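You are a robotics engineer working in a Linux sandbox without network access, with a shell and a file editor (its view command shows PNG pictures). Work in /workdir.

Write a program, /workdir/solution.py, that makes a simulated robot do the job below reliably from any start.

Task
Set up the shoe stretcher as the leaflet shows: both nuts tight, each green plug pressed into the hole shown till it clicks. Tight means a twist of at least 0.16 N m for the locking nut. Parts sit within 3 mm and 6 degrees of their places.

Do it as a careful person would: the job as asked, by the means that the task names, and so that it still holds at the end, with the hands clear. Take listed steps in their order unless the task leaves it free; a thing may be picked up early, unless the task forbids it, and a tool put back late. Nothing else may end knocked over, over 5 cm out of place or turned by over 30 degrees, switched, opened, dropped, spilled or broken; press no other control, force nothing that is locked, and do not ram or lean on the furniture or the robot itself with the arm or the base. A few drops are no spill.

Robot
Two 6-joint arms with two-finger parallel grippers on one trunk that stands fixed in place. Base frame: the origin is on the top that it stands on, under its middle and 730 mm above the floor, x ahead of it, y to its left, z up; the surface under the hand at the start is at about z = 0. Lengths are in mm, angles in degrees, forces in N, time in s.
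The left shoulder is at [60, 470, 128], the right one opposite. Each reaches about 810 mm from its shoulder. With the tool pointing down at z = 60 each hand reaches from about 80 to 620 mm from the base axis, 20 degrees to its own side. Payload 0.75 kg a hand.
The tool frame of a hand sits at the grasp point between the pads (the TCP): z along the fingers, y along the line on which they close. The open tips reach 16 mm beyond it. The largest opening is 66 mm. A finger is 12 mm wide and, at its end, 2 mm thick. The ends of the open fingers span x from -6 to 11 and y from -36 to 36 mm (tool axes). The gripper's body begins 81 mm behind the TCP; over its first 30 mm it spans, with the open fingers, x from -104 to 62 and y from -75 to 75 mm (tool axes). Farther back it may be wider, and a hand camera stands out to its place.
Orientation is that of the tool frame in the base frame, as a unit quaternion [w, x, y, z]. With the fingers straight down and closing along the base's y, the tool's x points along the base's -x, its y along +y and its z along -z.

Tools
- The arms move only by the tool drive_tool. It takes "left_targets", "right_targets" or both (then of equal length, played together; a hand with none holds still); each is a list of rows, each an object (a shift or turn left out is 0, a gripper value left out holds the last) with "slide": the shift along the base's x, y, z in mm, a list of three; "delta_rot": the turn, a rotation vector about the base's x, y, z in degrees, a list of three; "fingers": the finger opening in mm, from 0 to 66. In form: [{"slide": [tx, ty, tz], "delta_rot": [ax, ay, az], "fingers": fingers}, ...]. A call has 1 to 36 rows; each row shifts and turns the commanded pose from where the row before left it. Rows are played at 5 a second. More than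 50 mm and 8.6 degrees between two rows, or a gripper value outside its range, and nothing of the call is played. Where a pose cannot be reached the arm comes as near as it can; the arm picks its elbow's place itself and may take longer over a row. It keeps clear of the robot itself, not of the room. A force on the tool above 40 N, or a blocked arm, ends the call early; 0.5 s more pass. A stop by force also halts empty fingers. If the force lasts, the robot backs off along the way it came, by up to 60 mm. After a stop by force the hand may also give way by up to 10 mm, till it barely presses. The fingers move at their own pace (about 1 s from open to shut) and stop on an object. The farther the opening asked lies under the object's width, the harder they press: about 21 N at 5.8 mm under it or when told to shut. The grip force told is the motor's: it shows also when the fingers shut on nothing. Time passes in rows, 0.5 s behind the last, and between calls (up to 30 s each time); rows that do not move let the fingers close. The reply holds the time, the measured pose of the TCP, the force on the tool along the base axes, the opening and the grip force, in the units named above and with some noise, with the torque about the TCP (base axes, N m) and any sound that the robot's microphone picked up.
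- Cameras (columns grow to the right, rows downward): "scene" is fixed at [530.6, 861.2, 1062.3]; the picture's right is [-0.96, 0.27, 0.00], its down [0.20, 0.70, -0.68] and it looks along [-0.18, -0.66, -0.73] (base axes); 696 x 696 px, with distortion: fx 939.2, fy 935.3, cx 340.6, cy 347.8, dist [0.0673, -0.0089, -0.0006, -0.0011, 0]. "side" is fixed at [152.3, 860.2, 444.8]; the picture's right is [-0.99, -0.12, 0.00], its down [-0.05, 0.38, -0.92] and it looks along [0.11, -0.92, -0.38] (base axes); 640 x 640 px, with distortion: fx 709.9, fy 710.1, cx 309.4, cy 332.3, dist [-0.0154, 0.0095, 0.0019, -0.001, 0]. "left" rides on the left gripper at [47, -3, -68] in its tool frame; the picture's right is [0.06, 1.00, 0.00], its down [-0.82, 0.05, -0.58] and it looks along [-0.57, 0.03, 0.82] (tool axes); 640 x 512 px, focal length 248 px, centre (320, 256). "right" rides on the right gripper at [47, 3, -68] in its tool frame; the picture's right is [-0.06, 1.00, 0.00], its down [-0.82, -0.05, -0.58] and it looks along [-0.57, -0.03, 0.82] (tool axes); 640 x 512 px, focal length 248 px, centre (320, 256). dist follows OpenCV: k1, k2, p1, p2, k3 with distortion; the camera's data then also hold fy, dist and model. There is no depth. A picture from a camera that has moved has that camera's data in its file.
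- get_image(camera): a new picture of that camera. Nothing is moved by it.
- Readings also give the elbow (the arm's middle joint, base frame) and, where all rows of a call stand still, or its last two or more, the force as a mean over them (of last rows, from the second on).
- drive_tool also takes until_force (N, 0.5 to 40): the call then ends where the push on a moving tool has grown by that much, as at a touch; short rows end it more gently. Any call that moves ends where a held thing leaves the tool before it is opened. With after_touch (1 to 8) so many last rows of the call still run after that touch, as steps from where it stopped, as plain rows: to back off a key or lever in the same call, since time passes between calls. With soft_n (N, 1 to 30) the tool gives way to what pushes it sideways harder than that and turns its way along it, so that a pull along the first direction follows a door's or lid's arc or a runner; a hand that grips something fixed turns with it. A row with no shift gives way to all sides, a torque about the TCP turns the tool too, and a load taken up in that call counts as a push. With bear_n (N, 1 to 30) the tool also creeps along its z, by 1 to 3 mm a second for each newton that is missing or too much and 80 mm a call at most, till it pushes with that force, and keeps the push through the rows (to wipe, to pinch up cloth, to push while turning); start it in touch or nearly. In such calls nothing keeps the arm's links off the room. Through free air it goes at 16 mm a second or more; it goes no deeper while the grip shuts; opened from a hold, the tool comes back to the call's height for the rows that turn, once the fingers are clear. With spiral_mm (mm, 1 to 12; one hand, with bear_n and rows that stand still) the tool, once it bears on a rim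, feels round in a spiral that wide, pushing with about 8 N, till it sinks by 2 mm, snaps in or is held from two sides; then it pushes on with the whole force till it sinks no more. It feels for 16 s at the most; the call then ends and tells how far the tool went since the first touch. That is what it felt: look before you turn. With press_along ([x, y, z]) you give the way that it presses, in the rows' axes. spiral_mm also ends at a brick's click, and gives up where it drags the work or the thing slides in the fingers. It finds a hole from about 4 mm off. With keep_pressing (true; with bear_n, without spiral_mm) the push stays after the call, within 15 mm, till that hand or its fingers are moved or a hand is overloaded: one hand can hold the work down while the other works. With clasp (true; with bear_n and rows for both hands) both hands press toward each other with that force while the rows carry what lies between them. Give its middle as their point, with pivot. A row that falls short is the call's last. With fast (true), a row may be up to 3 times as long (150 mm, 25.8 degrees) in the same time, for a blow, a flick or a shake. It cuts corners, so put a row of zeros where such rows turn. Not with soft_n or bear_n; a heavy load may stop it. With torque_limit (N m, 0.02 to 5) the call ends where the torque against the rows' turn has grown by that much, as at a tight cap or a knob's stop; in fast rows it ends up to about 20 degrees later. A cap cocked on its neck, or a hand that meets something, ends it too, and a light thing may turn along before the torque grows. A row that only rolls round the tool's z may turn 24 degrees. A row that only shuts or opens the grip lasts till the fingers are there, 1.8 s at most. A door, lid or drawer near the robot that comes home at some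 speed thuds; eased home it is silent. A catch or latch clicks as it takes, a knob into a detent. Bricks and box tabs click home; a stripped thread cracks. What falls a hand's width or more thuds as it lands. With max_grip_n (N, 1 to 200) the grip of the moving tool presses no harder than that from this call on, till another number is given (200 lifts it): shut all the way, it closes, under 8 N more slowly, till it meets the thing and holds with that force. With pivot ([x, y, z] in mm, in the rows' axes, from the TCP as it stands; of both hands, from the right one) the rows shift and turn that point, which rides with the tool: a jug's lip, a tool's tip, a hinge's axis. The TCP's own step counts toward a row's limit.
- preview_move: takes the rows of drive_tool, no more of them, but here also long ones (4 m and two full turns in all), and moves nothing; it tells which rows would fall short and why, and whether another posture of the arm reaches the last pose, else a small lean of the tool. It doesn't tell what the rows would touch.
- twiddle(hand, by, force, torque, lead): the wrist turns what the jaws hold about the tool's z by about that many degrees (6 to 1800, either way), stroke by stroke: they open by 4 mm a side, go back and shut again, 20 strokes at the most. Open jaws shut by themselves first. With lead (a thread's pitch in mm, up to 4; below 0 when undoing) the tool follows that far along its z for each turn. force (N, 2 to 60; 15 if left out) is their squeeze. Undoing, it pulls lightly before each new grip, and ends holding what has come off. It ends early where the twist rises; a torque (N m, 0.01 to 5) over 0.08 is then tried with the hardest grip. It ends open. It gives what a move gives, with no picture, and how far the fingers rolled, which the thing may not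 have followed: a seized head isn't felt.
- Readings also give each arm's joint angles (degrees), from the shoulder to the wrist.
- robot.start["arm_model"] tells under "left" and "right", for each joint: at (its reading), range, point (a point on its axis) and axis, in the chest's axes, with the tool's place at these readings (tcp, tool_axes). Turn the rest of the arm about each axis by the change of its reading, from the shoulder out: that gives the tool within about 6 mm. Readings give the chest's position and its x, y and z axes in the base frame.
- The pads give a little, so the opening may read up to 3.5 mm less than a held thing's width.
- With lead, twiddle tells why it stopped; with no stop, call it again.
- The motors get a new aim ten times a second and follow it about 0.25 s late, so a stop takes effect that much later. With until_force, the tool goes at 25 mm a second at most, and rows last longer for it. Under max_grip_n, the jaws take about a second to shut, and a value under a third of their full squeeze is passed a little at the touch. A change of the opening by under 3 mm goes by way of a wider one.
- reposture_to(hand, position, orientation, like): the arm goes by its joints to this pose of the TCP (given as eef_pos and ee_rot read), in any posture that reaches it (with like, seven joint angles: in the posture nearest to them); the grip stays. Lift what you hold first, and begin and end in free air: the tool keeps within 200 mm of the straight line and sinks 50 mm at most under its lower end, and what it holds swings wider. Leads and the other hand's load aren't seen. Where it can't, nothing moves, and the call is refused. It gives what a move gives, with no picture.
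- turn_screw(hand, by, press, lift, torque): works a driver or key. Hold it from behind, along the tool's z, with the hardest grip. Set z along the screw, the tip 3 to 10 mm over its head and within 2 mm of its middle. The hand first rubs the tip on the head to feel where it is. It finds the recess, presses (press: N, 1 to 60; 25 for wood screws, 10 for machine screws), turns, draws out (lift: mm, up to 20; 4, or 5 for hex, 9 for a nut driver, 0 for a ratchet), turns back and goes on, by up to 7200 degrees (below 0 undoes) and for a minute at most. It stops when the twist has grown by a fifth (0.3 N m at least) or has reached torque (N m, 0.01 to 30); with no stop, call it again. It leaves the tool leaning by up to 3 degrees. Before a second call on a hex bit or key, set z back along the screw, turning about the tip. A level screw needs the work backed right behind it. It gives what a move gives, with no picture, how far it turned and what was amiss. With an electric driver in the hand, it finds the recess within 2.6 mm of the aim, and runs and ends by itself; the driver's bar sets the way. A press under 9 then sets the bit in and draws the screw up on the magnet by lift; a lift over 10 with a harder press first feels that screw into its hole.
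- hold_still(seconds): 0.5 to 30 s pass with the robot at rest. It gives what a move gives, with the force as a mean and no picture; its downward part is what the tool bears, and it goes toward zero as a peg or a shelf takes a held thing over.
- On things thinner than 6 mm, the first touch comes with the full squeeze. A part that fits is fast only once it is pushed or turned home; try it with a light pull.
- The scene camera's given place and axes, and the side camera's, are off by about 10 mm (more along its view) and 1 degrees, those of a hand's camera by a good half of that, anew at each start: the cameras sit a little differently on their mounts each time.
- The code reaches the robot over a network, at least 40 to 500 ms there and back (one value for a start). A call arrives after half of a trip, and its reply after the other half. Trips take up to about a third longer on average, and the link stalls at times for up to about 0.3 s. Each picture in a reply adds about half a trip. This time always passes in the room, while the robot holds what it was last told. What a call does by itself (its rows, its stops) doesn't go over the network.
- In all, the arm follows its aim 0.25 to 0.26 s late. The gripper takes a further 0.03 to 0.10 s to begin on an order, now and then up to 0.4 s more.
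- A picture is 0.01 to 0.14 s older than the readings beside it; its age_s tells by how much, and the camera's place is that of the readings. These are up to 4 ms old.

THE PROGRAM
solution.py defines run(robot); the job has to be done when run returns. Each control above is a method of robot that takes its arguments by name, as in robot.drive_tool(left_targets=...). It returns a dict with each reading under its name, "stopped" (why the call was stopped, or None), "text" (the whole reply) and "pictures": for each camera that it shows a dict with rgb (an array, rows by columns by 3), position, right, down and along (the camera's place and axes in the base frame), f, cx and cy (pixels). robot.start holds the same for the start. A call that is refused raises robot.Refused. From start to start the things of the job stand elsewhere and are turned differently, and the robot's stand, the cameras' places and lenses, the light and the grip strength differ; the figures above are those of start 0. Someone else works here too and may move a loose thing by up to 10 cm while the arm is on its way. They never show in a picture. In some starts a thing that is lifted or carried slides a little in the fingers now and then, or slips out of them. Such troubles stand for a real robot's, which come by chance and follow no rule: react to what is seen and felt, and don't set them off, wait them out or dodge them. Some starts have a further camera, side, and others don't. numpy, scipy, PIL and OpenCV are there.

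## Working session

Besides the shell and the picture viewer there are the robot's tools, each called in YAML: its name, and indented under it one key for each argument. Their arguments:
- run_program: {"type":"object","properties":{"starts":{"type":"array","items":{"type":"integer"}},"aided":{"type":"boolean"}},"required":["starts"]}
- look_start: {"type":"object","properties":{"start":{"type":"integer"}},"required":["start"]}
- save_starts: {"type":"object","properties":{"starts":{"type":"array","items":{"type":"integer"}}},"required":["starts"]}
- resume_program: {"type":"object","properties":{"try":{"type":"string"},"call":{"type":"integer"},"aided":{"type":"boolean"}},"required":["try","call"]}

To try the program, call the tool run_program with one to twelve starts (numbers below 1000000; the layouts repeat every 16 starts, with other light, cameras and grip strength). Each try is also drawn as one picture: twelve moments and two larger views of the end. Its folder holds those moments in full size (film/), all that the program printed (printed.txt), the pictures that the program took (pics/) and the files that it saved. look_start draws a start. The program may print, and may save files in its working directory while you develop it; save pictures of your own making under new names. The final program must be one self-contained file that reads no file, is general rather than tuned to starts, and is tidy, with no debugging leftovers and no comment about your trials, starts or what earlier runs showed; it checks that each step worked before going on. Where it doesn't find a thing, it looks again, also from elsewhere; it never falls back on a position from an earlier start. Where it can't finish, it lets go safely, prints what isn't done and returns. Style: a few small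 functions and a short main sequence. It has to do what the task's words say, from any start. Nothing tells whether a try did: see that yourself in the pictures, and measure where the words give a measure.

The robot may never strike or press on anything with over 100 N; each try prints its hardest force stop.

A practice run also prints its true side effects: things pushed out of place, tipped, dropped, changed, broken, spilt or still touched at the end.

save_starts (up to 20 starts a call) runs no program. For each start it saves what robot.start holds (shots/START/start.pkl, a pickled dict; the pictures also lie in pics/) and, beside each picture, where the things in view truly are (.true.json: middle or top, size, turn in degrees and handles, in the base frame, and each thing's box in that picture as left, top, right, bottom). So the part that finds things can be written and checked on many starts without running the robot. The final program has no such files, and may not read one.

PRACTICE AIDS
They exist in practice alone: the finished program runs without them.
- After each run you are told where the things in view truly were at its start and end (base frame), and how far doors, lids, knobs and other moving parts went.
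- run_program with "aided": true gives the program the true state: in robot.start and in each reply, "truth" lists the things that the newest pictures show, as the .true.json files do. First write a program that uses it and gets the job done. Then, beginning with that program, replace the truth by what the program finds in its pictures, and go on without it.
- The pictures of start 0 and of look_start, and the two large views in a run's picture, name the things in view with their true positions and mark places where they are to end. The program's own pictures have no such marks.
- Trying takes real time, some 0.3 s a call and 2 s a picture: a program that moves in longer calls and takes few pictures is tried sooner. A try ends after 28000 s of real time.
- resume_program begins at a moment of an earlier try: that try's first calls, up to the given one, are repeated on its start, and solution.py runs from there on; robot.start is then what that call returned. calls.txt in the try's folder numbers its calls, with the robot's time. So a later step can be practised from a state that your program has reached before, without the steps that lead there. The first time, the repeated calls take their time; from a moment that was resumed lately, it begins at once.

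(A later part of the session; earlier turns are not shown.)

```bash
cd /workdir && cat src/f_find.py src/g_plan.py
```

```text
# ---------------------------------------------------------------- finding the parts

class Grip:
    """A way to pinch a part: at a point where it is so wide `across`, with the fingers opened so far around it and
    their tips passing the point by `overlap`. `cost` tells how much less handy it is than the best way."""

    def __init__(self, point, width, opening, overlap, cost=0, across=Y):
        self.point, self.width, self.opening, self.overlap, self.cost, self.across = point, width, opening, overlap, cost, across


class Kind:
    """A kind of part. `looks` are the colour that gives it away, its body's tint, how much of that it shows at least,
    and the least support at which it counts as seen. `lean` is the tool's lean that shows it best when it is held."""

    def __init__(self, name, shape, looks, grips, count=1, lean=0):
        self.name, self.shape, self.body, self.count, self.round = name, shape, shape[0], count, count > 1
        self.sign, self.tint, self.least, self.needed = looks
        self.grips, self.lean = grips, lean
        self.skin = along_edges([piece for piece in shape if piece.planes is not None], 4)
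        self.points = np.vstack([piece.points for piece in shape])
        self.middle = (self.body.points.min(0) + self.body.points.max(0)) / 2
        self.size = np.ptp(self.body.points, axis=0).max()
        on_end = X if self.middle[0] > -10 else -X
        self.ups = [turn(Y, angle)[:3, 2] for angle in (0, 90, 180, 45, 135)] if self.round else [Z, on_end, Y, -Y, -Z]

    def resting(self, up, yaw, place):
        """The pose in which it lies on a place."""
        T = turn(Z, yaw) @ swing(up, Z) @ shift(*-self.middle)
        return shift(*place) @ shift(z=-apply(T, self.points)[:, 2].min()) @ T


class Thing:
    """A part of some kind at some pose. `support` tells how well it fits the pictures that it was last seen in."""

    def __init__(self, kind, pose, support=0.0, edges=0):
        self.kind, self.pose, self.support, self.middle = kind, pose, support, apply(pose, kind.middle)
        self.seen, self.score, self.tilt = support > kind.needed, (support - kind.needed) * edges, angle_between(pose[:3, 2], Z)

    def take(self, other):
        """Take over the pose and the support of another view of this part."""
        vars(self).update(vars(other))

    def fitted(self, pictures, spread, reaches, others=()):
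        """The part as the pictures show it, if it is off by about so many mm and degrees and others may hide it."""
        kind, about = self.kind, shift(*self.middle)
        sights = [Sight(picture, kind.shape, inv(picture.camera) @ about, inv(about) @ self.pose,
                        [(other.kind.body, inv(picture.camera) @ other.pose) for other in others], 250) for picture in pictures]
        fit = Fit(sights, spread_of(*spread), reaches)
        found = about @ fit.correction @ inv(about) @ self.pose
        pixels = [picture.project(apply(found, kind.middle + 0.7 * (kind.body.points - kind.middle))) for picture in pictures]
        colours = np.vstack([picture.sample(uv)[picture.clear(uv)] for picture, uv in zip(pictures, pixels)])
        coloured = len(colours) > 0 and np.percentile(traits(colours) @ kind.tint, 60) > kind.least
        return Thing(kind, found, fit.support if coloured and fit.count > 15 else 0.0, fit.count)

    def squared(self):
        """The same round part with its y axis level, and upright, on its side or upside down if it nearly is."""
        tilt = 90 * round(self.tilt / 90) if abs(self.tilt - 90 * round(self.tilt / 90)) < 7 else self.tilt
        yaw = heading(self.pose[:3, 2]) if tilt % 180 else 0
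        return Thing(self.kind, shift(*self.middle) @ turn(Z, yaw) @ turn(Y, tilt) @ shift(*-self.kind.middle), self.support)

    def covers(self, point, margin):
        """Whether a point lies over or under the part."""
        corners = apply(self.pose, self.kind.points)[:, :2].astype(np.float32)
        return cv2.pointPolygonTest(cv2.convexHull(corners), tuple(map(float, point[:2])), True) > -margin


def heel_kind(wood, tint, least):
    grips = [Grip((0, 0, 18), 52, 66, 8), Grip((0, 0, 28), 51, 59, 6, 2), Grip((0, 0, 31), 50, 59, 5, 5),
             Grip((-18, 0, 20), 40, 56, 8, across=Z)]
    return Kind(f"{wood} heel block", heel_shape(tint), (tint, tint, least, 0.6), grips)


def toe_kind(wood, tint, least, length, bulge):
    x = -0.43 * length
    grips = [Grip((x, 18.5 * bulge, 26), 37.5, 56, 6), Grip((x, 18.2 * bulge, 31), 37, 45, 5, 2),
             Grip((-63, 18.5 * bulge, 19.5), 39, 58, 6, across=Z)]
    name = f"{'long' if length > 130 else 'short'} {wood} toe block"
    return Kind(name, toe_shape(length, bulge, tint), (tint, tint, least, 0.7), grips)


PALE_BLOCKS, DARK_BLOCKS = ([heel_kind(*wood), toe_kind(*wood, 140, -side), toe_kind(*wood, 120, side)]
                            for wood, side in ((("pale", PALE, 0.05), 1), (("dark", RED, 0.115), -1)))
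NUTS = Kind("locking nut", NUT, (BRASS, DARK, -0.015, 0.5), [Grip((0, 0, 10), 29, 44, 5), Grip((0, 0, 10), 29, 37, 4, 2)], 2)
PLUGS = Kind("plug", PLUG, (GREEN, GREEN, 0.12, 0.72), [Grip((0, 0, 13.5), 20, 35, 3.5), Grip((0, 0, 13.5), 20, 27, 3, 2)], 4, -15)
FAMILIES = [DARK_BLOCKS, PALE_BLOCKS, [PLUGS], [NUTS]]
WEDGES = [piece.points for piece in BED if piece.tint == YELLOW and piece.points[:, 2].max() > 45]


def heights_with(things):
    """The heights of the furniture and of these parts, over the grid."""
    heights = FLOOR
    for thing in things:
        points, layers = apply(thing.pose, thing.kind.skin), np.zeros_like(FLOOR)
        for level in np.linspace(points[:, 2].min(), points[:, 2].max() - 2, 12):
            cells = np.transpose(cells_of(points[points[:, 2] >= level])[::-1]).astype(np.int32)
            cv2.fillConvexPoly(layers, cv2.convexHull(cells), level + 2)
        heights = np.maximum(heights, layers)
    return heights


def patches(kind, pictures, things, heights):
    """Places where the kind's sign stands out, other than on the known things; the clearest first."""
    places = np.dstack([GRID, heights])[60:330]
    cells = places + (10 if kind.round else 22) * Z
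    known = WEDGES + [apply(thing.pose, thing.kind.points) for thing in things]
    contrast = np.zeros(cells.shape[:2])
    for picture in pictures:
        free = copy.copy(picture)
        clouds = [apply(inv(picture.camera), cloud) for cloud in known]
        free.fingers = picture.fingers | picture.covered([cloud for cloud in clouds if cloud[:, 2].min() > 0], 2)
        pixels = free.project(cells)
        seen = (free.clear(pixels) & (unit(cells - free.camera[:3, 3])[..., 2] < -0.55)).astype(np.float32)
        level = np.zeros_like(seen)
        level[seen > 0] = traits(free.sample(pixels)[seen > 0]) @ kind.sign
        near, wide = (cv2.GaussianBlur(level, (0, 0), k) / (cv2.GaussianBlur(seen, (0, 0), k) + 0.05)
                      for k in np.array([1, 2.5]) * (3 if kind.round else 6))
        contrast = np.maximum(contrast, (near - wide) * seen)
    peaks = (contrast > 0.012) & (contrast == cv2.dilate(contrast, np.ones((13, 13))))
    return places[peaks][np.argsort(-contrast[peaks])]


def guesses(kind, ups, picture, place):
    """For each way to lie, the part near the place whose outline best fits the colours."""
    steps = np.linspace(-1, 1, 17) * max(0.4 * kind.size, 14)
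    offsets = np.array(list(itertools.product(steps, steps, [0])))
    width = 0.05 * kind.size * picture.f / np.linalg.norm(place - picture.camera[:3, 3]) + 1
    for up in ups:
        for yaw in range(0, 360, 12 if not kind.round else 360 if abs(up[2]) > 0.99 else 30):
            T = kind.resting(up, yaw, place)
            points, normals, tints = outline(picture, kind.shape, inv(picture.camera) @ T, most=60)
            if len(points) < 10:
                yield Thing(kind, T)
                continue
            pixels = picture.project(apply(T, points) + offsets[:, None])
            change = traits(picture.sample(pixels - width * normals)) - traits(picture.sample(pixels + width * normals))
            change = np.where(tints.any(1), (change * tints).sum(2) / 0.04, np.minimum(abs(change[..., 3]), 0.6))
            score = (np.clip(change, -0.5, 1) * picture.clear(pixels)).mean(1)
            yield Thing(kind, shift(*offsets[score.argmax()]) @ T, score.max())


def views_of(place, radius, pictures):
    """The pictures that show most of a place, the best first."""
    def worth(picture):
        shown = picture.clear(picture.project(np.vstack([circle(k * radius, 15) for k in (0.4, 1)]) + place)).mean()
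        sight = picture.camera[:3, 3] - place
        return shown ** 2 * max(unit(sight)[2], 0) * 300 / np.linalg.norm(sight)

    return [picture for picture in sorted(pictures, key=worth, reverse=True) if worth(picture) > 0.15]


def best_fit(kinds, pictures, place, thorough):
    """The part at the place that best fits the pictures, of any of the kinds; if thorough, also a toppled block."""
    fits = []
    for kind in kinds:
        for ups in [kind.ups] if kind.round else [[up] for up in kind.ups[:5 if thorough else 1]]:
            fits += [guess.fitted(pictures, (8, 8, 6, 10, 10, 10), (6, 4, 2.5) if kind.round else (10, 6, 4, 2.5))
                     for guess in sorted(guesses(kind, ups, pictures[0], place), key=lambda guess: -guess.support)[:3]]
    TRIED.append((place, fits))  #D
    return max((fit for fit in fits if fit.covers(place, 5)), default=Thing(kinds[0], np.eye(4)),
               key=lambda fit: fit.support - 0.06 * (fit.tilt > 30 and not fit.kind.round))


def way_of_lying(kind, pictures, place, others):
    """The round part near the place, lying in the way that best fits close pictures from several sides.
    It rests on the place, unless the pictures together show it clearly higher or lower."""
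    fits = [[guess.fitted([picture], (3, 3, 1.5, 8, 8, 8), (6, 4, 2.5), others)
             for guess in guesses(kind, kind.ups, picture, place)] for picture in pictures]
    TRIED.append((place, list(zip(*fits))))  #D
    best = max(zip(*fits), key=lambda same: sum(fit.score for fit in same))
    lying = max(best, key=lambda fit: fit.score)
    between = Thing(kind, shift(*np.mean([fit.middle for fit in best], 0) - lying.middle) @ lying.pose)
    sunk = between.fitted(pictures, (4, 4, 8, 3, 3, 3), (14, 8, 4, 2.5), others)
    note("      sunk %.2f %.2f" % (lying.support, sunk.support), (sunk.middle - lying.middle).round(1))  #D
    return (sunk if sunk.seen and abs(sunk.middle - lying.middle)[2] > 4.5 else lying).squared()


def missing(kinds, things):
    return [kind for kind in kinds if sum(thing.kind is kind for thing in things) < kind.count]


def search(kinds, pictures, things, thorough=False, under=()):
    """Add to the things those of the kinds that are still missing and show in the pictures, also on the parts `under`."""
    def vacant(point, margin):
        return not any(thing.covers(point, margin) for thing in things if thing not in under)

    doubtful = []
    for place in patches(kinds[0], pictures, [thing for thing in things if thing not in under], heights_with(under))[:25]:
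        views = views_of(place, 0.6 * max(kind.size for kind in kinds), pictures)[:2]
        if missing(kinds, things) and views and vacant(place, 5):
            best = best_fit(missing(kinds, things), views, place, thorough)
            if best.seen and vacant(best.middle, 0):
                (things if best.support > 0.82 else doubtful).append(best)
    for thing in sorted(doubtful, key=lambda thing: -thing.support):
        if missing([thing.kind], things) and vacant(thing.middle, 0):
            things.append(thing)
TRIED = []  #D


# ---------------------------------------------------------------- choosing arms, grasps and places to regrasp

REGRASP = 7


def plate(x0, x1, half, z):
    return [(x, y, z) for x in np.linspace(x0, x1, 4) for y in np.linspace(-half, half, int(half / 8) + 2)]


FINGER = np.vstack([FINGER_EDGE, along_edges([Solid(FINGER_PIECES[0])], 6), *FINGER_PIECES[1:]])
HAND_BODY = np.vstack([plate(-30, 30, 75, -81), plate(-91, -54, 22, -85), plate(-111, -105, 22, -105), plate(30, 62, 10, -62),
                       circle(45, -170, 10), circle(45, -240, 10)])


def hand_points(opening):
    return np.vstack([(FINGER + [0, opening / 2, 0]) * [1, side, 1] for side in (1, -1)] + [HAND_BODY])


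def disc(radius):
    return cv2.getStructuringElement(cv2.MORPH_ELLIPSE, (radius + 1, radius + 1))


class Terrain:
    """The heights of the furniture, the parts, the leaflet, the walls, and the robot's own trunk and feet."""
    MARGINS = (0, 2, 4, 8, 14)

    def __init__(self, things, base):
        x, y = np.moveaxis(GRID, -1, 0)
        heights = np.maximum(heights_with(things), np.minimum(1.4 * (x - 168), 280) * (x > 188) * (abs(y - 30) < 290))
        heights[(x > 380) | (y < -630)] = 900
        x, y = np.moveaxis((GRID - base[:2, 3]) @ base[:2, :2], -1, 0)
        heights[np.hypot(x - 60, abs(y) - 470) < 116] = 84
        heights[np.hypot(x - 60, abs(y) - 470) < 55] = 165
        heights[np.hypot(x, y) < 50] = 900
        self.heights = [cv2.dilate(heights.astype(np.float32), disc(margin)) for margin in self.MARGINS]

    def room(self, points):
        """About how far each point is from everything, a rail on the side wall included, up to the widest margin."""
        cells = cells_of(points)
        room = np.max([np.minimum(points[..., 2] - heights[cells], margin) for heights, margin in zip(self.heights, self.MARGINS)], 0)
        return np.minimum(room, np.maximum(points[..., 1] + 565, 225 - points[..., 2]))

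    def level_spots(self, radius):
        """In each strip of the table, the middle of the widest level area, if it has at least this radius.
        Wide areas, which are for the wooden blocks, keep off the bare wood, where those are hard to see."""
        level = cv2.morphologyEx(self.heights[0], cv2.MORPH_GRADIENT, disc(2)) == 0
        level &= (FLOOR > 0) | (abs(GRID[..., 1]) < 190) | (radius < 35)
        free = 2 * cv2.distanceTransform(level.astype(np.uint8), cv2.DIST_L2, 3)
        free = np.minimum(free, radius + 25) * (abs(GRID[..., 0] + 55) < 185) * (self.heights[0] < 20) - abs(GRID[..., 0]) / 100
        strips = [free * (abs(GRID[..., 1] - y) < 35) for y in range(-350, 351, 70)]
        return [np.dstack([GRID, FLOOR]).reshape(-1, 3)[strip.argmax()] for strip in strips if strip.max() > radius]


def strain(arm, tools, opening, terrain, elbow, rise=0):
    """How awkward each of the tool's poses is, counting the way in along the fingers and a rise from it.

    The arm is steadier with its elbow bent by at least so much, and poses near those of its mishaps count as worse.
    What is out of reach or would touch is infinite."""
    shape, tools = tools.shape[:-2], tools.reshape(-1, 4, 4)
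    costs = np.full(len(tools), np.inf)
    index = np.flatnonzero((tools[:, 2, 2] < -0.55) & (abs(tools[:, 2, 1]) < 0.4))
    for way in (shift(z=rise) @ tools, tools @ shift(z=-40), tools) if len(index) else ():
        angles = arm.angles_for(way[index])
        inside = (angles > [-150, -95, 28, -120, 22, -163]) & (angles < [91, 64, 165, 120, 120, 163])
        index, angles = index[inside.all(1)], angles[inside.all(1)]
        if not len(index):
            break
    if len(index):
        points = hand_points(opening)
        room = terrain.room(apply(tools[index], points)) + np.interp(points[:, 2], [-80, -30, 10], [-3, 1, 3])
        lean, list_ = np.degrees(np.arccos(np.minimum(-tools[index, 2, 2], 1))), np.degrees(tools[index, 2, 1])
        shortfalls = [(elbow - angles[:, 2]) / 14, (40 - angles[:, 4]) / 12, lean / 28, abs(list_) / 8, abs(angles[:, 5]) / 300]
        costs[index] = (np.maximum(shortfalls, 0) ** 2).sum(0) + (np.maximum(10 - room, 0) ** 2).sum(1) / 150
        costs[index[room.min(1) < 3.5]] = np.inf
    for mishap in arm.mishaps:
        costs += 3 * np.exp(-(((tools - mishap) / (1, 1, 1, 70)) ** 2).sum((1, 2)))
    return costs.reshape(shape)


def least_strain(arms, tools, opening, terrain, elbow, extra=0):
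    """The arm that best takes one of the tool's poses, and how awkward each of them is for it."""
    costs = [strain(arm, tools, opening, terrain, elbow) + extra for arm in arms]
    return min(zip(arms, costs), key=lambda choice: choice[1].min())


def grasps_of(kind, grip):
    """The tool's poses in the part's frame: a row for each way to hold it, with the turns that its symmetry allows."""
    ways = itertools.product([0] if kind.round else [0, 180], np.arange(-180, 180, 7.5 if kind.round else 5))
    holds = np.array([turn(Y, lean) @ turn(Z, yaw) @ DOWN @ shift(-3.5, 0, grip.overlap - 16.3) for yaw, lean in ways])
    turns = np.array([turn(Z, angle) for angle in (range(0, 360, 15) if kind.round else [0])])
    grasps = shift(*grip.point) @ swing(Y, grip.across) @ turns @ holds[:, None]
    return grasps[[apply(inv(row[0]), kind.points)[:, 2].min() > -52 for row in grasps]]


class Goal:
    """Where a part belongs: in the bed's frame, or in that of the part at another goal. On its way down it meets
    the first edge `clear` mm above that place, and is caught `caught` mm above it."""

    def __init__(self, kind, local, clear=2, caught=0, anchor=None):
        self.kind, self.local, self.clear, self.caught, self.anchor = kind, local, clear, caught, anchor
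        self.thing, self.turned, self.tries, self.done = None, 0, 0, False

    @property
    def pose(self):
        return self.anchor.thing.pose @ self.local if self.anchor else self.local

    def level(self):
        """The part at this goal, from now on taken to stand level and at the goal's height."""
        self.thing.take(Thing(self.kind, self.pose @ from_twist(twist_of(inv(self.pose) @ self.thing.pose) * [1, 1, 0, 0, 0, 1])))
        return self.thing

    def near(self, thing):
        return np.linalg.norm(thing.middle - apply(self.pose, self.kind.middle)) < 30

    def holds(self, thing):
        off = twist_of(inv(self.pose) @ thing.pose)
        if self.kind.round:
            return np.linalg.norm(off[:2]) < 3 and -10 < off[2] < 9 and angle_between(thing.pose[:3, 2], self.pose[:3, 2]) < 15
        return np.linalg.norm(off[:2]) < 2.7 and abs(off[2]) < 2.7 and np.linalg.norm(off[3:]) < 4


def rests(kind, terrain, ups):
    """Poses in which a part can be set down on the table, with one of these axes up."""
    ways = [(up, yaw) for up in ups for yaw in range(0, 360, 30 if not kind.round else 360 if abs(up[2]) > 0.99 else 45)]
    return [kind.resting(*way, spot) for spot in terrain.level_spots(kind.size / 2 + 12) for way in ways]


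def plan(arms, thing, goal, others):
    """The next move that brings a part nearer to its goal: the arm, the grip, the grasp, and where to put the part.
    It is set down on the way where it must change hands or be turned over."""
    kind, terrain = thing.kind, Terrain(others, arms[0].base)
    grasps = [grasps_of(kind, grip) for grip in kind.grips]
    grips, ways = [grip for grip, rows in zip(kind.grips, grasps) for _ in rows], np.concatenate(grasps)

    def costs_at(T, elbow, rise=0):
        return np.array([np.concatenate([strain(arm, T @ rows, grip.width + 7 if rise else grip.opening, terrain, elbow, rise)
                                         + grip.cost / 2 for grip, rows in zip(kind.grips, grasps)]) for arm in arms])

    lean = np.degrees(np.arctan2(ways[:, 0, 2, 0], -ways[:, 0, 2, 2]))
    unhandy = np.where(abs(lean) < (31 if kind.round else 41), ((lean - kind.lean) / 20) ** 2, np.inf) if goal.caught else 0 * lean
    here = costs_at(thing.pose, 45)
    places, costs = [goal.pose], [costs_at(shift(z=6) @ goal.pose, 62, goal.clear) + unhandy[:, None]]
    if (here.min(2) + costs[0].min(2)).min() > REGRASP and np.isfinite(here.min()):
        places += rests(kind, terrain, kind.ups[:3 if kind.round else 2 if angle_between(thing.pose[2, :3], goal.pose[2, :3]) > 30 else 1])
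        costs += [costs_at(T, 50) for T in places[1:]]
    each = np.min(costs, 3)
    onward = np.r_[0, np.full(len(places) - 1, np.inf)]
    for _ in range(3):
        holding = (each + onward[:, None, None]).min(0)
        onward[1:] = (each[1:] + holding).min((1, 2)) + REGRASP
    totals = here.min(2) + each + onward[:, None, None]
    if np.isfinite(totals.min()):
        place, arm, way = np.unravel_index(totals.argmin(), totals.shape)
        grasp = ways[way, here[arm, way].argmin()]
        PLANNED[:] = [totals.min(), here[arm, way].min(), each[place, arm, way], lean[way], kind.grips.index(grips[way])]  #D
        target = copy.copy(goal) if place == 0 else Goal(kind, places[place])
        target.local = target.local @ ways[way, costs[place][arm, way].argmin()] @ inv(grasp)
        return arms[arm], grips[way], grasp, target
PLANNED = []  #D
```

```bash
cd /workdir && cat src/h_work.py
```

```text
# ---------------------------------------------------------------- moving about and looking

SURVEY = np.array([[(-130, 40, 0, -12), (80, 120, 0, 12), (60, 350, -20, -8), (-140, 360, 10, -12), (0, 460, 0, -12)],
                   [(-200, 220, -110, -12), (-120, 60, -140, -12), (60, 160, -160, -12), (160, 430, -110, -12), (-70, 490, -110, 0)]])


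def hand_at(x, y, z, yaw=0, lean=0):
    """The tool pointing down with its camera toward the robot, then leaning and turned by so many degrees."""
    return shift(x, y, z) @ turn(Z, yaw) @ turn(Y, -lean) @ DOWN


class Bench:
    """The two arms, and the parts as they were last seen."""

    def __init__(self, robot):
        self.arms, self.things, self.busy = [Arm(robot, "left", 1), Arm(robot, "right", -1)], [], None
        self.landmarks, self.lost, self.scatter, self.random = BED + BOARD, None, 0, np.random.default_rng(0)

    def others(self, thing):
        return [other for other in self.things if other is not thing]

    def terrain(self, without=None):
        return Terrain(self.others(without), self.arms[0].base)

    def park(self, arm):
        self.travel(arm, arm.base @ hand_at(300, 470 * arm.side, 260))

    def travel(self, arm, goal, opening=None):
        """Rise, cross over at the least height that clears everything, and come down to the goal."""
        if self.busy not in (None, arm):
            self.park(self.busy)
        self.busy, arm.wanted = arm, goal
        terrain, points = self.terrain(), hand_points(max(arm.opening, opening or 0))
        if arm.held:
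            points = np.vstack([points, apply(arm.held.pose, arm.held.kind.skin)])
        near = np.linalg.norm(difference(arm.tool, goal)) < 60
        routes = []
        for level in (0, 72, 90, 112, 140, 180, 230)[0 if near else 1:]:
            rises = [max(0, level - apply(T, points)[:, 2].min()) for T in (arm.tool, goal)]
            ends = [shift(z=rise) @ T for rise, T in zip(rises, (arm.tool, goal))]
            path = np.array([arm.tool_at(angles, arm.errors) for angles in np.linspace(*arm.angles_for(np.array(ends)), 30)])
            lack = np.clip((7 if near else 13) - terrain.room(apply(path, points)).min(1), 0, 20)
            routes.append(((lack ** 2).sum() + level / 10, rises, ends))
        cost, rises, ends = min(routes, key=lambda route: route[0])
        if cost > 100: note("      TIGHT ROUTE %.0f" % cost, np.round(rises), arm.tool[:3, 3].round(), goal[:3, 3].round())  #D
        stopped = rises[0] > 2 and arm.line(ends[0])
        stopped = stopped or arm.swing_to(ends[1], fingers=opening) or rises[1] > 2 and arm.line(goal)
        if stopped:
            raise Trouble(stopped)

    def look(self, arm, landmarks=None):
        """A picture whose pose is known from the landmarks in it. If the bed has slid on the board, it alone counts."""
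        screens = [(thing.kind.body, thing.pose) for thing in self.things]
        if arm.held:
            screens.append((arm.held.kind.body, arm.tool @ arm.held.pose))
        picture = arm.picture()
        before = picture.camera  #D
        fit = first = arm.locate(picture, landmarks or self.landmarks, screens)
        for size in (2, 6):
            if fit.support < 0.5 and fit.count > 100:
                note("      relocate %.2f %d" % (fit.support, fit.count))  #D
                arm.doubt(size)
                fit = arm.locate(picture, BED, screens)
        if not landmarks and first.support < 0.5 and fit.support > 0.7 and fit.count > 100:
            note("      BED ALONE")  #D
            self.landmarks = BED
        looked(arm, picture, fit, before)  #D
        picture.located = fit.support > 0.5
        return picture

    def view(self, arm, tool, landmarks=None):
        self.travel(arm, tool, 66)
        return self.look(arm, landmarks)

    def calibrate(self):
        """Find the bed with each arm, and learn from it what the arm's readings are worth."""
        for arm in self.arms:
            arm.line(shift(z=max(0, 250 - arm.tool[2, 3])) @ arm.tool, fingers=66)
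            arm.swing_to(hand_at(300, 470 * arm.side, 260))
        for arm in self.arms:
            for x, y, yaw in ((300, 110, 0), (340, 60, -30), (260, 200, 30), (300, 110, 60)):
                arm.swing_to(hand_at(x, y * arm.side, 290, yaw * arm.side, -8))
                picture = arm.picture()
                if arm.find_mount(picture) and arm.find_bed(picture):
                    break
            else:
                raise Trouble(f"the {arm.name} hand does not find the bed")
            for x, y, z, yaw, lean in ((-70, 60, 170, 50, 10), (-20, 130, 160, -70, -10), (-20, 170, 170, -170, 10)):
                arm.swing_to(hand_at(x, y * arm.side, z, yaw * arm.side, lean))
                self.look(arm)
            arm.swing_to(arm.base @ hand_at(300, 470 * arm.side, 260))

    def viewpoints(self, points):
        """For each point the arm that gets highest over it, and its pose; those of the busy arm first."""
        terrain, drops, chosen = self.terrain(), np.arange(0, 100, 15), []
        for x, y, yaw, lean in points:
            tools = np.array([hand_at(x, y, 260 - drop, yaw, lean) for drop in drops])
            arm, costs = least_strain(self.arms, tools, 66, terrain, 35, drops / 15)
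            chosen += [(arm, tools[costs.argmin()])] * int(np.isfinite(costs.min()))
        return sorted(chosen, key=lambda choice: (choice[0] is not self.busy, choice[0].side))

    def survey(self):
        """Look from more and more places till all the parts are known: over the place of a lost part, over the whole
        table, and from its far side. Each survey looks from other places than the one before."""
        pictures, lost, self.lost = [], self.lost, None
        rounds = [np.r_[points, points * (1, -1, -1, 1)] + self.scatter * self.random.uniform(-1, 1, (10, 4)) for points in SURVEY]
        self.scatter = np.array([30, 30, 25, 0])
        if lost:
            x, y = np.clip(lost.middle[:2], (-150, -450), (90, 450))
            rounds.insert(0, [(x - 20, y, 0, 0), (x + 20, y, -150 * np.sign(y), 0)])
        for number, points in enumerate(rounds):
            for arm, tool in self.viewpoints(points):
                with contextlib.suppress(Trouble):
                    pictures.append(self.view(arm, tool))
            if lost and pictures and not number:
                again = lost.fitted(pictures, (3, 3, 3, 4, 4, 4), (10, 6, 4, 2.5), self.things)
                self.things += [again] * bool(again.support > 0.85)
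            thorough = bool(lost or number)
            for kinds in FAMILIES:
                if missing(kinds, self.things):
                    search(kinds, pictures, self.things, thorough)
                if missing(kinds, self.things) and thorough and kinds[0].round:
                    search(kinds, pictures, self.things, under=[thing for thing in self.things if not thing.kind.round])
            note("  survey", number, [(t.kind.name, *t.middle.round().tolist(), int(t.tilt), round(float(t.support), 2)) for t in self.things if not lost or t.kind is lost.kind])  #D
            if not any(missing(kinds, self.things) for kinds in FAMILIES):
                break

    def update(self, thing, found):
        """Note where a part is now, or forget it if it is not there."""
        tell("   ", thing, found)  #D
        if not found.seen:
            self.things, self.lost = self.others(thing), thing
            raise Trouble(f"the {thing.kind.name} is not where it was")
        thing.take(found)

    def refit(self, thing, pictures, spread, reaches):
        """Note where the pictures show a part: all of them together or, if they disagree, the first that shows it."""
        for some in [pictures, *zip(pictures)]:
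            if (found := thing.fitted(some, spread, reaches, self.others(thing))).seen:
                break
        self.update(thing, found)

    def close_views(self, thing, count):
        """Close pictures of a part, from sides that are free and far apart."""
        terrain, ways = self.terrain(thing), np.array(list(itertools.product(range(0, 360, 20), (40, 25), (-10, 0, 10, 20), (0, 70))))
        tools = np.array([shift(*thing.middle) @ turn(Z, yaw) @ turn(Y, -slant) @ shift(z=160 + thing.kind.size / 4 + farther)
                          @ turn(Y, slant - lean) @ DOWN @ shift(-47, 0, 68) for yaw, slant, lean, farther in ways])
        sights = thing.middle + np.linspace(0.12, 0.8, 12)[:, None] * (apply(tools, [(47, 0, -68)]) - thing.middle)
        extra = 20 * (terrain.room(sights).min(1) < 3) + (40 - ways[:, 1]) / 4 + ways[:, 3] / 8
        arm, costs = least_strain(self.arms, shift(z=-15) @ tools, 66, terrain, 35, extra)
        yaws, chosen = np.radians(ways[:, 0]), []
        while len(chosen) < count and np.isfinite(costs.min()):
            chosen.append(costs.argmin())
            costs = costs + 30 * np.maximum(np.cos(yaws - yaws[chosen[-1]]) + 0.3, 0) ** 2
        if not chosen:
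            raise Trouble(f"the {thing.kind.name} is out of reach")
        chosen.sort(key=lambda k: arm.angles_for(tools[k])[5] * -np.sign(arm.angles[5]))
        return [self.view(arm, tools[k], BED if abs(thing.middle[:2]).max() < 130 else None) for k in chosen]

    def inspect(self, thing):
        """Look closely at a part from several sides, to tell how it lies."""
        if not thing.kind.round:
            return self.refit(thing, self.close_views(thing, 2), (4, 4, 4, 4, 4, 4), (12, 7, 4, 2.5))
        ground = heights_with([other for other in self.things if not other.kind.round])[cells_of(thing.middle)]
        place = np.r_[thing.middle[:2], min(ground, thing.middle[2] - 5)]
        self.update(thing, way_of_lying(thing.kind, self.close_views(thing, 3), place, self.others(thing)))


# ---------------------------------------------------------------- handling the parts

THREAD, STROKE, NUT_GRIP = 2160, 315, NUTS.grips[0]
PECKS = [(0, 0), (0, 0), (1.4, 0), (-1.4, 0), (0, 1.4), (0, -1.4)]


def pick(bench, thing, arm, grip, grasp):
    """Grip the part and lift it a little."""
    kind = thing.kind
    bench.travel(arm, thing.pose @ grasp @ shift(z=-45), grip.opening)
    arm.doubt()
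    for back in (15, 0):
        before = thing.pose
        bench.refit(thing, [bench.look(arm)], (4, 4, 1, 1.5, 1.5, 4), (12, 7, 4, 2.5))
        if np.linalg.norm(difference(before, thing.pose)) > 10:
            raise Trouble(f"the {kind.name} has moved")
        arm.settle(np.eye(4), thing.pose @ grasp @ shift(z=-back), 1.2 + back / 5)
    note("    at", difference(thing.pose @ grasp, arm.tool).round(1))  #D
    arm.grip(0)
    note("    shut", difference(thing.pose @ grasp, arm.tool).round(1), state(arm))  #D
    if not -4.5 < arm.opening - grip.width < 2.5:
        arm.grip(grip.opening)
        raise Trouble(f"the grip missed the {kind.name}")
    bench.things.remove(thing)
    for each in bench.arms:
        each.clicked = False
    held = inv(arm.tool) @ thing.pose
    arm.held = Thing(kind, shift(y=-apply(held, grip.point)[1]) @ held)
    if arm.line(shift(z=25) @ arm.tool, 0.5):
        raise Trouble(f"the {kind.name} does not come along")


def aim(bench, arm, goal):
    """Look at the held part and at where it is to go. Returns whether both were seen."""
    if not arm.holding:
        raise Trouble(f"the {arm.held.kind.name} slipped out")
    picture = bench.look(arm, BED if goal.caught else None)
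    in_hand = copy.copy(picture)
    in_hand.camera = arm.mount
    held = arm.held.fitted([in_hand], (1, 0.5, 1, 1, 2, 1), (5, 3, 2.5))
    slid = arm.held.fitted([in_hand], (3, 1, 3, 2, 6, 2), (14, 8, 4, 2.5))
    held = slid if slid.support > held.support + 0.03 else held
    tell_held(arm, picture, goal, held)  #D
    if held.seen:
        arm.held = held
    if goal.anchor:
        carried = Thing(held.kind, picture.camera @ inv(arm.mount) @ arm.held.pose)
        block = max((goal.anchor.level().fitted([picture], spread, reaches, [carried]) for spread, reaches in
                     (((1.5, 1.5, 1, 0.3, 0.3, 0.7), (6, 4, 2.5)), ((4, 4, 1, 0.3, 0.3, 2), (14, 8, 4, 2.5)))), key=lambda fit: fit.support)
        if block.seen:
            bench.update(goal.anchor.thing, block)
        return held.seen and block.seen
    return held.seen and picture.located or not goal.caught


def lifts_block(bench, arm, block, rise):
    """Whether the held plug has stuck in its hole, so that the block has risen with the hand."""
    picture, carried = bench.look(arm, BED), Thing(PLUGS, arm.tool @ arm.held.pose)
    found = max((Thing(block.kind, shift(z=z) @ block.pose).fitted([picture], (2, 2, 2, 2, 2, 1), (7, 4, 2.5), [carried])
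                 for z in (0, rise)), key=lambda fit: fit.support)
    note("    risen? %.1f of %.1f sup %.2f" % (found.middle[2] - block.middle[2], rise, found.support), versus(found))  #D
    return found.seen and found.middle[2] - block.middle[2] > max(rise / 2, 4)


def seat(bench, arm, goal):
    """Lower the held part until the goal has caught it; where it meets an edge, lift it and aim again."""
    bench.travel(arm, shift(z=goal.clear + 20) @ goal.pose @ inv(arm.held.pose))
    arm.doubt()
    doubts = 0
    for offset in PECKS:
        seen, gap = aim(bench, arm, goal), np.inf
        if arm.settle(arm.held.pose, shift(z=goal.clear + 7) @ goal.pose, 2.5) and (aim(bench, arm, goal) or seen):
            gap = arm.lower(arm.held.pose, shift(*offset) @ goal.pose, goal.caught, 12)
            note("    peck", offset, "gap %.1f" % gap, state(arm))  #D
            if gap < goal.caught + 1.5 or not goal.caught:
                if goal.caught and not goal.kind.round:
                    arm.line(goal.pose @ inv(arm.held.pose), 0.25)
                    note("    down", difference(goal.pose, arm.tool @ arm.held.pose).round(1), state(arm))  #D
                return
        doubts += gap > goal.clear + 4
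        rise = goal.clear + 16 - (arm.tool @ arm.held.pose - goal.pose)[2, 3]
        arm.line(shift(z=rise) @ arm.tool, 0.4)
        if goal.anchor and lifts_block(bench, arm, goal.anchor.thing, rise):
            arm.lower(arm.held.pose, goal.pose, goal.caught, 12)
            return
        if doubts > 1:
            break
    raise Trouble(f"the {goal.kind.name} does not go in")


def release(bench, arm, goal):
    """Let go, draw back, and see where the part has come to rest."""
    thing, arm.held = Thing(goal.kind, goal.pose), None
    bench.things.append(thing)
    arm.grip(arm.opening + 9)
    arm.line(arm.tool @ shift(z=-40), 0.5)
    arm.grip(66)
    bench.refit(thing, [bench.look(arm, BED if goal.caught else None)], (2, 2, 3, 2, 2, 3), (12, 7, 4, 2.5))
    return thing


def recover(bench):
    """Bring the busy arm clear, and set down whatever it still holds."""
    arm = bench.busy
    if arm.held:
        arm.grip(0)
    if arm.held and arm.holding:
        kind, terrain = arm.held.kind, bench.terrain()
        places = np.array(rests(kind, terrain, kind.ups[:3]))
        costs = strain(arm, places @ inv(arm.held.pose), arm.opening + 12, terrain, 45) + REGRASP * (1 - places[:, 2, 2])
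        goal = Goal(kind, places[costs.argmin()])
        seat(bench, arm, goal)
        release(bench, arm, goal)
        return
    if arm.held:
        bench.lost, arm.held = Thing(arm.held.kind, arm.tool @ arm.held.pose), None
    if arm.tool[2, 3] < 150:
        arm.line(arm.tool @ shift(z=-40), 0.5)
    arm.rest()


def leaning_tools(point, tool_point):
    """Poses that put a point of the tool at a point of the bed, upright or leaning, and their leans."""
    ways = list(itertools.product(range(0, 360, 15), range(-24, 25, 2)))
    return (np.array([shift(*point) @ hand_at(0, 0, 0, yaw, lean) @ shift(*-np.array(tool_point)) for yaw, lean in ways]),
            np.array([lean for _, lean in ways]))


def stroke(arm, quick):
    """Turn the nut: so far quickly and lightly gripped, and the rest of the way in small steps with the hardest grip.
    Returns whether it has come tight."""
    end = arm.roll + STROKE
    if quick > 20:
        arm.grip(0, 10)
        if abs(arm.opening - NUT_GRIP.width) > 4:
            raise Trouble("the grip missed the locking nut")
        arm.spin(quick, 20)
        note("      spun", arm.tool[:3, 3].round(1), "twist %.2f" % arm.twist, state(arm))  #D
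    if quick < STROKE / 2:
        arm.grip(0)
        while arm.roll < end - 3:
            arm.spin(3 if arm.twist < 0.15 else 1, 3)
            note("      final", "spin %.1f lag %.1f twist %.2f" % (arm.angles[5], arm.side * (arm.angles - arm.aim)[5], arm.twist), arm.tool[:3, 3].round(1), state(arm))  #D
            if arm.twist > max(0.3, 0.0125 * arm.squeeze):
                return True
    return False


def tighten(bench, goal):
    """Run the nut down its thread stroke by stroke, until it is tight."""
    tools, leans = leaning_tools(apply(goal.pose, (0, 0, 12)), (0, 0, 12))
    arm, costs = least_strain(bench.arms, shift(z=-6) @ tools, NUT_GRIP.opening, bench.terrain(goal.thing), 30, (leans / 3) ** 2)
    tool = tools[costs.argmin()]
    tool = tool @ turn(Z, arm.side * arm.angles_for(tool)[5] - 160)
    note("  tighten", arm.name, "lean", leans[costs.argmin()], arm.angles_for(tool).round())  #D
    for roll in (170, 0):
        bench.travel(arm, tool @ shift(z=-30) @ turn(Z, roll), NUT_GRIP.opening)
        arm.doubt()
        bench.look(arm, BED)
    axis = inv(from_twist(arm.errors[12:18]))
    arm.settle(axis, tool, 3)
    for _ in range(12):
        arm.steady(axis, shift(z=-7 * min(goal.turned / THREAD, 1)) @ tool)
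        note("    stroke", round(goal.turned))  #D
        start = arm.roll
        try:
            tight = stroke(arm, min(THREAD - 40 - goal.turned, STROKE))
        finally:
            goal.turned += arm.roll - start
            arm.grip(NUT_GRIP.opening)
        if tight:
            note("    turned", round(goal.turned))  #D
            arm.line(arm.tool @ shift(z=-35))
            nut = Thing(NUTS, shift(z=-5) @ goal.pose).fitted([bench.look(arm, BED)], (0.5, 0.5, 3, 1, 1, 1), (8, 4, 2.5))
            tell("   ", goal.thing, nut)  #D
            if nut.pose[2, 3] < goal.pose[2, 3] - 3.5:
                return
            break
        arm.spin(arm.side * arm.aim[5] - 160, 23.5)
        bench.look(arm, BED)
    raise Trouble("the locking nut does not come tight")


def press(bench, goal):
    """Press the plug all the way home with the nearly shut fingertips; it clicks on the way."""
    tips = shift(3.5, 0, 16.3)
    for again in range(3):
        tools, leans = leaning_tools(apply(goal.pose, (0, 0, 21.3)), tips[:3, 3])
        arm, costs = least_strain(bench.arms, tools, 6, bench.terrain(goal.thing), 55, (leans / 6) ** 2)
        tool = tools[costs.argmin()]
        bench.travel(arm, shift(z=30) @ tool, 50)
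        check(bench, goal, [bench.look(arm, BED)])
        top = pose(tool[:3, :3], apply(goal.pose, (0, 0, 21.3)))
        arm.grip(6)
        arm.settle(tips, shift(z=10) @ top, 2.5)
        gap = arm.lower(tips, top, -8, 25)
        note("    pressed", [a.clicked for a in bench.arms], "gap %.1f" % gap)  #D
        arm.line(shift(z=30) @ arm.tool, 0.5)
        arm.grip(50)
        check(bench, goal, [bench.look(arm, BED)])
        if any(each.clicked for each in bench.arms) or again and gap < 0.5:
            return
    raise Trouble("the plug does not click")


def check(bench, goal, pictures):
    """See that a plug stands in its hole, and where its block is."""
    bench.refit(goal.anchor.level(), pictures, (1.5, 1.5, 0.7, 0.3, 0.3, 0.7), (6, 4, 2.5))
    bench.refit(goal.thing, pictures, (1.5, 1.5, 2, 2, 2, 1), (7, 4, 2.5))
    note("    plug at", twist_of(inv(goal.pose) @ goal.thing.pose).round(1)[:3])  #D
    if not goal.holds(goal.thing):
        raise Trouble("the plug is not in its hole")
```

```bash
cd /workdir && cat src/i_main.py devlog.py; cat t69.py; cat t42.py; cat sm.sh dl.sh; ls runs | tail -30
```

```text
# ---------------------------------------------------------------- the job

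def leaflet():
    """The goals in the leaflet's order: heel blocks, nuts, toe blocks, plugs."""
    stations = ((72, PALE_BLOCKS), (-72, DARK_BLOCKS))
    heels = [Goal(blocks[0], shift(95, y, 40), 54, 32) for y, blocks in stations]
    nuts = [Goal(NUTS, shift(95, y, 87), 7, 2.5) for y, _ in stations]
    toes, plugs = [], []
    for y, blocks in stations:
        for kind, length, bulge in ((blocks[1], 140, -np.sign(y)), (blocks[2], 120, np.sign(y))):
            toes.append(Goal(kind, shift(10, y + 9 * bulge, 40), 8, 3))
            plugs.append(Goal(PLUGS, shift(*toe_holes(length, bulge)[int(bulge > 0)]) @ shift(z=-7), 7, 3.5, toes[-1]))
    return heels + nuts[::-1] + toes + plugs[::-1]


def bring(bench, thing, goal, loose):
    """Carry the part one move nearer to its goal; where there is no other way, the fingers may brush loose neighbours.
    Returns the part as it is seen afterwards."""
    for brush in (0, 3, 6):
        others = [Thing(other.kind, shift(*brush * unit((other.middle - thing.middle)[:2])) @ other.pose) if other in loose else other
                  for other in bench.others(thing)]
        if move := plan(bench.arms, thing, goal, others):
            arm, grip, grasp, target = move
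            note("  move t%.0f" % SPY[0].t, goal.kind.name, arm.name, np.round(PLANNED, 1), thing.middle.round(), "->", target.pose[:3, 3].round(), "tilt %.0f" % thing.tilt)  #D
            pick(bench, thing, arm, grip, grasp)
            goal.turned = 0
            seat(bench, arm, target)
            return release(bench, arm, target)
    bench.inspect(thing)
    raise Trouble(f"the {thing.kind.name} cannot be gripped")


def advance(bench, goal, goals):
    """Take the next step toward a goal: find its part, carry it one move nearer, and make it fast once it is there."""
    goal.thing, goal.done = None, False
    loose = [thing for thing in bench.things if all(thing is not other.thing for other in goals)]
    parts = [thing for thing in loose if thing.kind is goal.kind]
    if bench.lost or not parts:
        return bench.survey()
    thing = max(parts, key=lambda part: (goal.near(part), part.middle[1] * goal.pose[1, 3]))
    if not goal.holds(thing) and (goal.kind.round or goal.near(thing) or thing.tilt > 30):
        bench.inspect(thing)
    if not goal.holds(thing):
        thing = bring(bench, thing, goal, loose)
    if goal.holds(thing):
        goal.thing = thing
        if goal.kind.round:
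            (tighten if goal.kind is NUTS else press)(bench, goal)
        goal.done = True
        note("GOAL", goal.kind.name, "t%.0f" % SPY[0].t)  #D
        for arm in bench.arms:
            arm.mishaps.clear()


def still_open(bench, goals):
    """The goals from the first one on that is not met."""
    return list(itertools.dropwhile(lambda goal: goal.done and goal.thing in bench.things and goal.holds(goal.thing), goals))


def achieve(bench, goals):
    """Work through the goals in their order. After any trouble the hand lets go and draws back before it goes on."""
    troubled = False
    while remaining := still_open(bench, goals):
        goal = remaining[0]
        goal.tries += 1
        if goal.tries > 24:
            raise Trouble(f"the {goal.kind.name} cannot be fitted")
        try:
            if troubled:
                recover(bench)
                troubled = False
                if goal.anchor:
                    bench.inspect(goal.anchor.thing)
            else:
                checkpoint(bench, goals)  #D
                advance(bench, goal, goals)
        except Trouble as trouble:
            note("  TROUBLE", trouble)  #D
            troubled = True
            bench.busy.mishaps.append(bench.busy.wanted)


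def review(bench, goals):
    """Look once more at each plug and its block."""
    note("REVIEW t%.0f" % SPY[0].t)  #D
    for goal in goals[::-1]:
        if goal.anchor:
            with contextlib.suppress(Trouble):
                check(bench, goal, bench.close_views(goal.thing, 1))


def stand_clear(bench):
    """Let go safely of whatever is held, and take the hand away."""
    for step in (recover, recover, lambda bench: bench.park(bench.busy)) if bench.busy else ():
        with contextlib.suppress(Trouble):
            step(bench)


def run(robot):
    robot = Spy(robot)  #D
    if RESUME and robot.start["time_s"] > 1:  #D
        return dev_resume(robot)  #D
    bench, goals = Bench(robot), leaflet()
    try:
        bench.calibrate()
        bench.survey()
        achieve(bench, goals)
        review(bench, goals)
        achieve(bench, goals)
    except Trouble as trouble:
        print("Giving up:", trouble)
    stand_clear(bench)
    remaining = [goal.kind.name for goal in still_open(bench, goals)]
    print("Not done: " + ", ".join(remaining) if remaining else "The shoe stretcher is set up.")
    note("END t%.0f cpu %.0f" % (SPY[0].t, time.process_time()), remaining)  #D


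import os, pickle, time, traceback
np.set_printoptions(precision=2, suppress=True, linewidth=200)
PARTS={'long pale':(140,-1),'short pale':(120,1),'long dark':(140,1),'short dark':(120,-1)}
SPY=[];NPIC=[0]
def note(*a):
    print(*a,file=open('log.txt','a'))
def looked(arm,picture,fit,before):
    NPIC[0]+=1
    moving=abs(arm.angles-arm.before_picture).max()
    if fit.support<.6 or moving>.3 or np.linalg.norm(difference(before,picture.camera)[:3])>3: note('      look#%d %s sup %.2f n %d'%(NPIC[0],arm.name,fit.support,fit.count),difference(before,picture.camera).round(1),'moving %.2f'%moving)
    pickle.dump(dict(n=NPIC[0],hand=arm.name,gain=arm.gain,camera=picture.camera,mount=arm.mount,opening=arm.opening,tool=arm.tool,angles=arm.angles,held=arm.held and (arm.held.kind.name,arm.held.pose),truth=SPY[0].truth,bed=SPY[0].bed,call=SPY[0].n,images=SPY[0].images,support=fit.support),open('looks.pkl','ab'))
def truth_bed(truth):
    t=[t for t in truth if 'bed' in t['name']]
    return shift(t[0]['centre'][0],t[0]['centre'][1],0)@turn(Z,t[0]['yaw']+90) if t else None
def versus(thing):
    S=SPY[0]
    if not S.truth: return ''
    P=apply(thing.pose,thing.kind.skin);c=apply(thing.pose,(thing.kind.skin.min(0)+thing.kind.skin.max(0))/2)
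    C=[(apply(inv(S.bed),t['centre'])-c,t) for t in S.truth if thing.kind.name in t['name']]
    if not C: return '| unseen'
    d,t=min(C,key=lambda x:np.linalg.norm(x[0]))
    return '| true %s t%d'%(d.round(1),t['tilt'])+(' y%d'%t['yaw'] if 'plug' not in t['name'] else '')
def tell(pre,old,new):
    note(pre,'#%d %s sup %.2f at %s t%.0f d %s'%(NPIC[0],new.kind.name,new.support,new.pose[:3,3].round(1),new.tilt,(difference(old.pose,new.pose) if not new.kind.round else new.middle-old.middle).round(1)),versus(new))
def tell_held(arm,picture,goal,held):
    T=picture.camera@inv(arm.mount)@held.pose
    note('    #%d held sup %.2f d %s off %s'%(NPIC[0],held.support,difference(arm.held.pose,held.pose).round(1),difference(goal.pose,T).round(1)),versus(Thing(held.kind,T)))
def state(a):
    r=a.reply;return 'open %.1f grip %.1f F %s'%(a.opening,r[a.name+'_grasp_force'],np.array(r[a.name+'_force']))
class Spy:
    def __init__(m,robot):
        m.r=robot;m.start=robot.start;m.Refused=robot.Refused;m.truth=robot.start.get('truth');m.n=0;m.t=0;m.images=0;m.bed=m.truth and truth_bed(m.truth);SPY[:]=[m]
    def __getattr__(m,name):
        def call(**k):
            m.n+=1
            try: r=getattr(m.r,name)(**k)
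            except m.Refused as e: note('   REFUSED',name,e);raise
            m.t=r.get('time_s',m.t)
            if m.t>CAP or os.path.exists('/workdir/STOP'): raise TimeoutError('dev cap')
            if name=='get_image':
                m.truth=r.get('truth');m.images+=1
                if m.truth and truth_bed(m.truth) is not None: m.bed=truth_bed(m.truth)
            else:
                extra=' | '.join(l for l in r['text'].split('\n') if l.strip() and not l.startswith(('left_','right_','time_s','chest','left joints allow','right joints allow','stops so far')))
                if extra: note('   [%d %s t%.0f] %s'%(m.n,name,r.get('time_s',0),extra[:200]))
            return r
        return call

CAP=2300;RESUME=None;UNTIL=99
def checkpoint(bench,goals):
    th=lambda t:(t.kind.name,t.pose,t.support)
    d=dict(arms=[{a:b for a,b in vars(arm).items() if a not in('robot','chain','held')} for arm in bench.arms],things=[th(t) for t in bench.things],busy=bench.arms.index(bench.busy),bed=bench.landmarks is BED,lost=bench.lost and th(bench.lost),
           goals=[[i for i,t in enumerate(bench.things) if t is g.thing] for g in goals],state=[(g.done,g.turned) for g in goals],n=SPY[0].n,truthbed=SPY[0].bed)
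    pickle.dump(d,open('check%d.pkl'%SPY[0].n,'wb'));note('CHECK call',SPY[0].n,'cpu %.0f'%time.process_time())
def dev_resume(robot):
    d=pickle.load(open(RESUME,'rb'));K={k.name:k for f in FAMILIES for k in f};bench=Bench.__new__(Bench);bench.arms=[];robot.n=d['n'];robot.bed=d['truthbed']
    for a in d['arms']:
        arm=Arm.__new__(Arm);vars(arm).update(a,robot=robot,chain=Chain(a['side']),held=None);bench.arms.append(arm)
    mk=lambda n,T,s:Thing(K[n],T,s)
    bench.things=[mk(*t) for t in d['things']];bench.busy=bench.arms[d['busy']];bench.lost=d['lost'] and mk(*d['lost']);bench.landmarks=BED if d['bed'] else BED+BOARD;bench.scatter=np.array([30,30,25,0]);bench.random=np.random.default_rng(1);goals=leaflet()
    for g,i,st in zip(goals,d['goals'],d['state']): g.thing=bench.things[i[0]] if i else None;g.done,g.turned=st
    dev_work(bench,goals)
def dev_work(bench,goals):
    achieve(bench,goals[:UNTIL]);review(bench,goals[:UNTIL]);achieve(bench,goals[:UNTIL]);stand_clear(bench)
from dv import *
D=pickle.load(open(glob.glob('runs/025*/prev.pkl')[0],'rb'))
A=np.array([a for _,a,_ in D]);bad=np.array(['short' in t for _,_,t in D]);T=np.array([t for t,_,_ in D])
m=A[:,0]<91;A,bad,T=A[m],bad[m],T[m]
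Q=apply(T,hand_points(44));res=[];d=np.hypot(Q[...,0]-60,Q[...,1]+470);z=Q[...,2]
for H1 in (80,90,95,100,110):
 for R1 in range(100,131,4):
  for H2 in (140,170,200):
   for R2 in (50,60,70,80,90):
    hit=(((d<R1)&(z<H1))|((d<R2)&(z<H2))).any(1);fa,miss=int((hit&~bad).sum()),int((~hit&bad).sum());res.append((fa+8*miss,fa,miss,H1,R1,H2,R2))
for r in sorted(res)[:8]: print(r)
hit=((d<98)&(z<203)).any(1);print('now',(hit&~bad).sum(),(~hit&bad).sum())
for H1,R1,H2,R2 in ((100,116,200,70),(100,116,200,80),(100,116,170,80)):
    hit=(((d<R1)&(z<H1))|((d<R2)&(z<H2))).any(1);print(H1,R1,H2,R2,(hit&~bad).sum(),(~hit&bad).sum())
# Monte Carlo: things displaced by up to 100 mm -> can they be gripped?
from dv import *
from lay import things as layout
def truth_bed(truth):
    t=[t for t in truth if 'bed' in t['name']]
    return shift(t[0]['centre'][0],t[0]['centre'][1],0)@turn(Z,t[0]['yaw']+90)
class R_:
    Refused=KeyError
    def reposture_to(s,**k): raise KeyError
def world(s):
    R=R_();R.start=pickle.load(open(f'shots/{s}/start.pkl','rb'));L=layout(s);bed=truth_bed(L)
    arms=[Arm(R,'left',1),Arm(R,'right',-1)]
    for a in arms: a.base=inv(bed)
    things=[]
    for t in L:
        if t['name'] in KINDS:
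            k=KINDS[t['name']];T=true_pose(t,bed)
            if t['tilt']==139: t['tilt']=168;T[0,3]=179
            if k.round and t['tilt']>5: T=k.resting(turn(Y,t['tilt'])[:3,2],np.random.RandomState(s).uniform(0,360),np.r_[T[:2,3],FLOOR[cells_of(T[:3,3])]])
            things.append(Thing(k,T))
    return arms,things
if __name__=='__main__':
  rng=np.random.default_rng(int(sys.argv[1]));stat={};GAP=float(sys.argv[2])
  for s in range(16):
    arms,things=world(s);goals=leaflet();t0=time.process_time();out=''
    for g in goals:
        th=max([t for t in things if t.kind is g.kind and all(t is not h.thing for h in goals)],key=lambda t:g.pose[1,3]*t.middle[1]);things.remove(th)
        ter=Terrain(things,arms[0].base);m=plan(arms,th,g,things);out+=' %s%.0f%s'%(m[0].name[0],PLANNED[0],"'"*PLANNED[4]) if m else ' NONE'
        for n in range(3):
            for _ in range(200):
                d=rng.uniform(20,100);a=rng.uniform(0,6.28);T=shift(d*np.cos(a),d*np.sin(a))@th.pose
                P=apply(T,th.kind.skin);h=cv2.dilate(ter.heights[0],disc(int(GAP)))[cells_of(P)];h0=ter.heights[0][cells_of(P)]
                if np.ptp(h0)<1 and h.max()<=h0.max()<20: break
            else: continue
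            T=shift(z=h0.max()-P[:,2].min())@T;m=plan(arms,Thing(th.kind,T),g,things)
            key=th.kind.name.split()[-2] if 'block' in th.kind.name else th.kind.name
            stat.setdefault(key,[]).append(-1 if not m else PLANNED[4])
            if not m: out+=' [%s %s]'%(key,Thing(th.kind,T).middle.round())
        g.thing=Thing(g.kind,g.pose);things.append(g.thing)
    print(s,'%.0fs'%(time.process_time()-t0),out,flush=True)
  print({k:(len(v),np.bincount(np.array(v)+1)) for k,v in stat.items()})
#!/bin/sh
# short summary of a run's log
grep -v "final\|lower \|look#\|spun\|stroke \|steady\|CHECK\| sup \|^    at \|shut \|down \|plug at" $1/log.txt | cut -c1-${2:-150}
#!/bin/sh
# dl.sh run from to : detailed log between two patterns
sed -n "/$2/,/$3/p" runs/$1/log.txt | grep -v "look#.*sup 0.[6-9]\|look#.*sup 1\|CHECK\|final\|spun\|steady" | cut -c1-${4:-150} | awk '/lower/{n++; l=$0; next} {if(n){print l, "(" n ")"; n=0} print}'
024_start61
024_start68
024_start69
024_start70
024_start71
025_start2
026_start72
026_start73
026_start74
026_start75
026_start76
026_start77
026_start78
026_start79
026_start80
026_start81
026_start82
026_start83
027_start84
027_start85
027_start86
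027_start87
027_start88
027_start89
027_start90
027_start91
027_start92
027_start93
027_start94
027_start95
```

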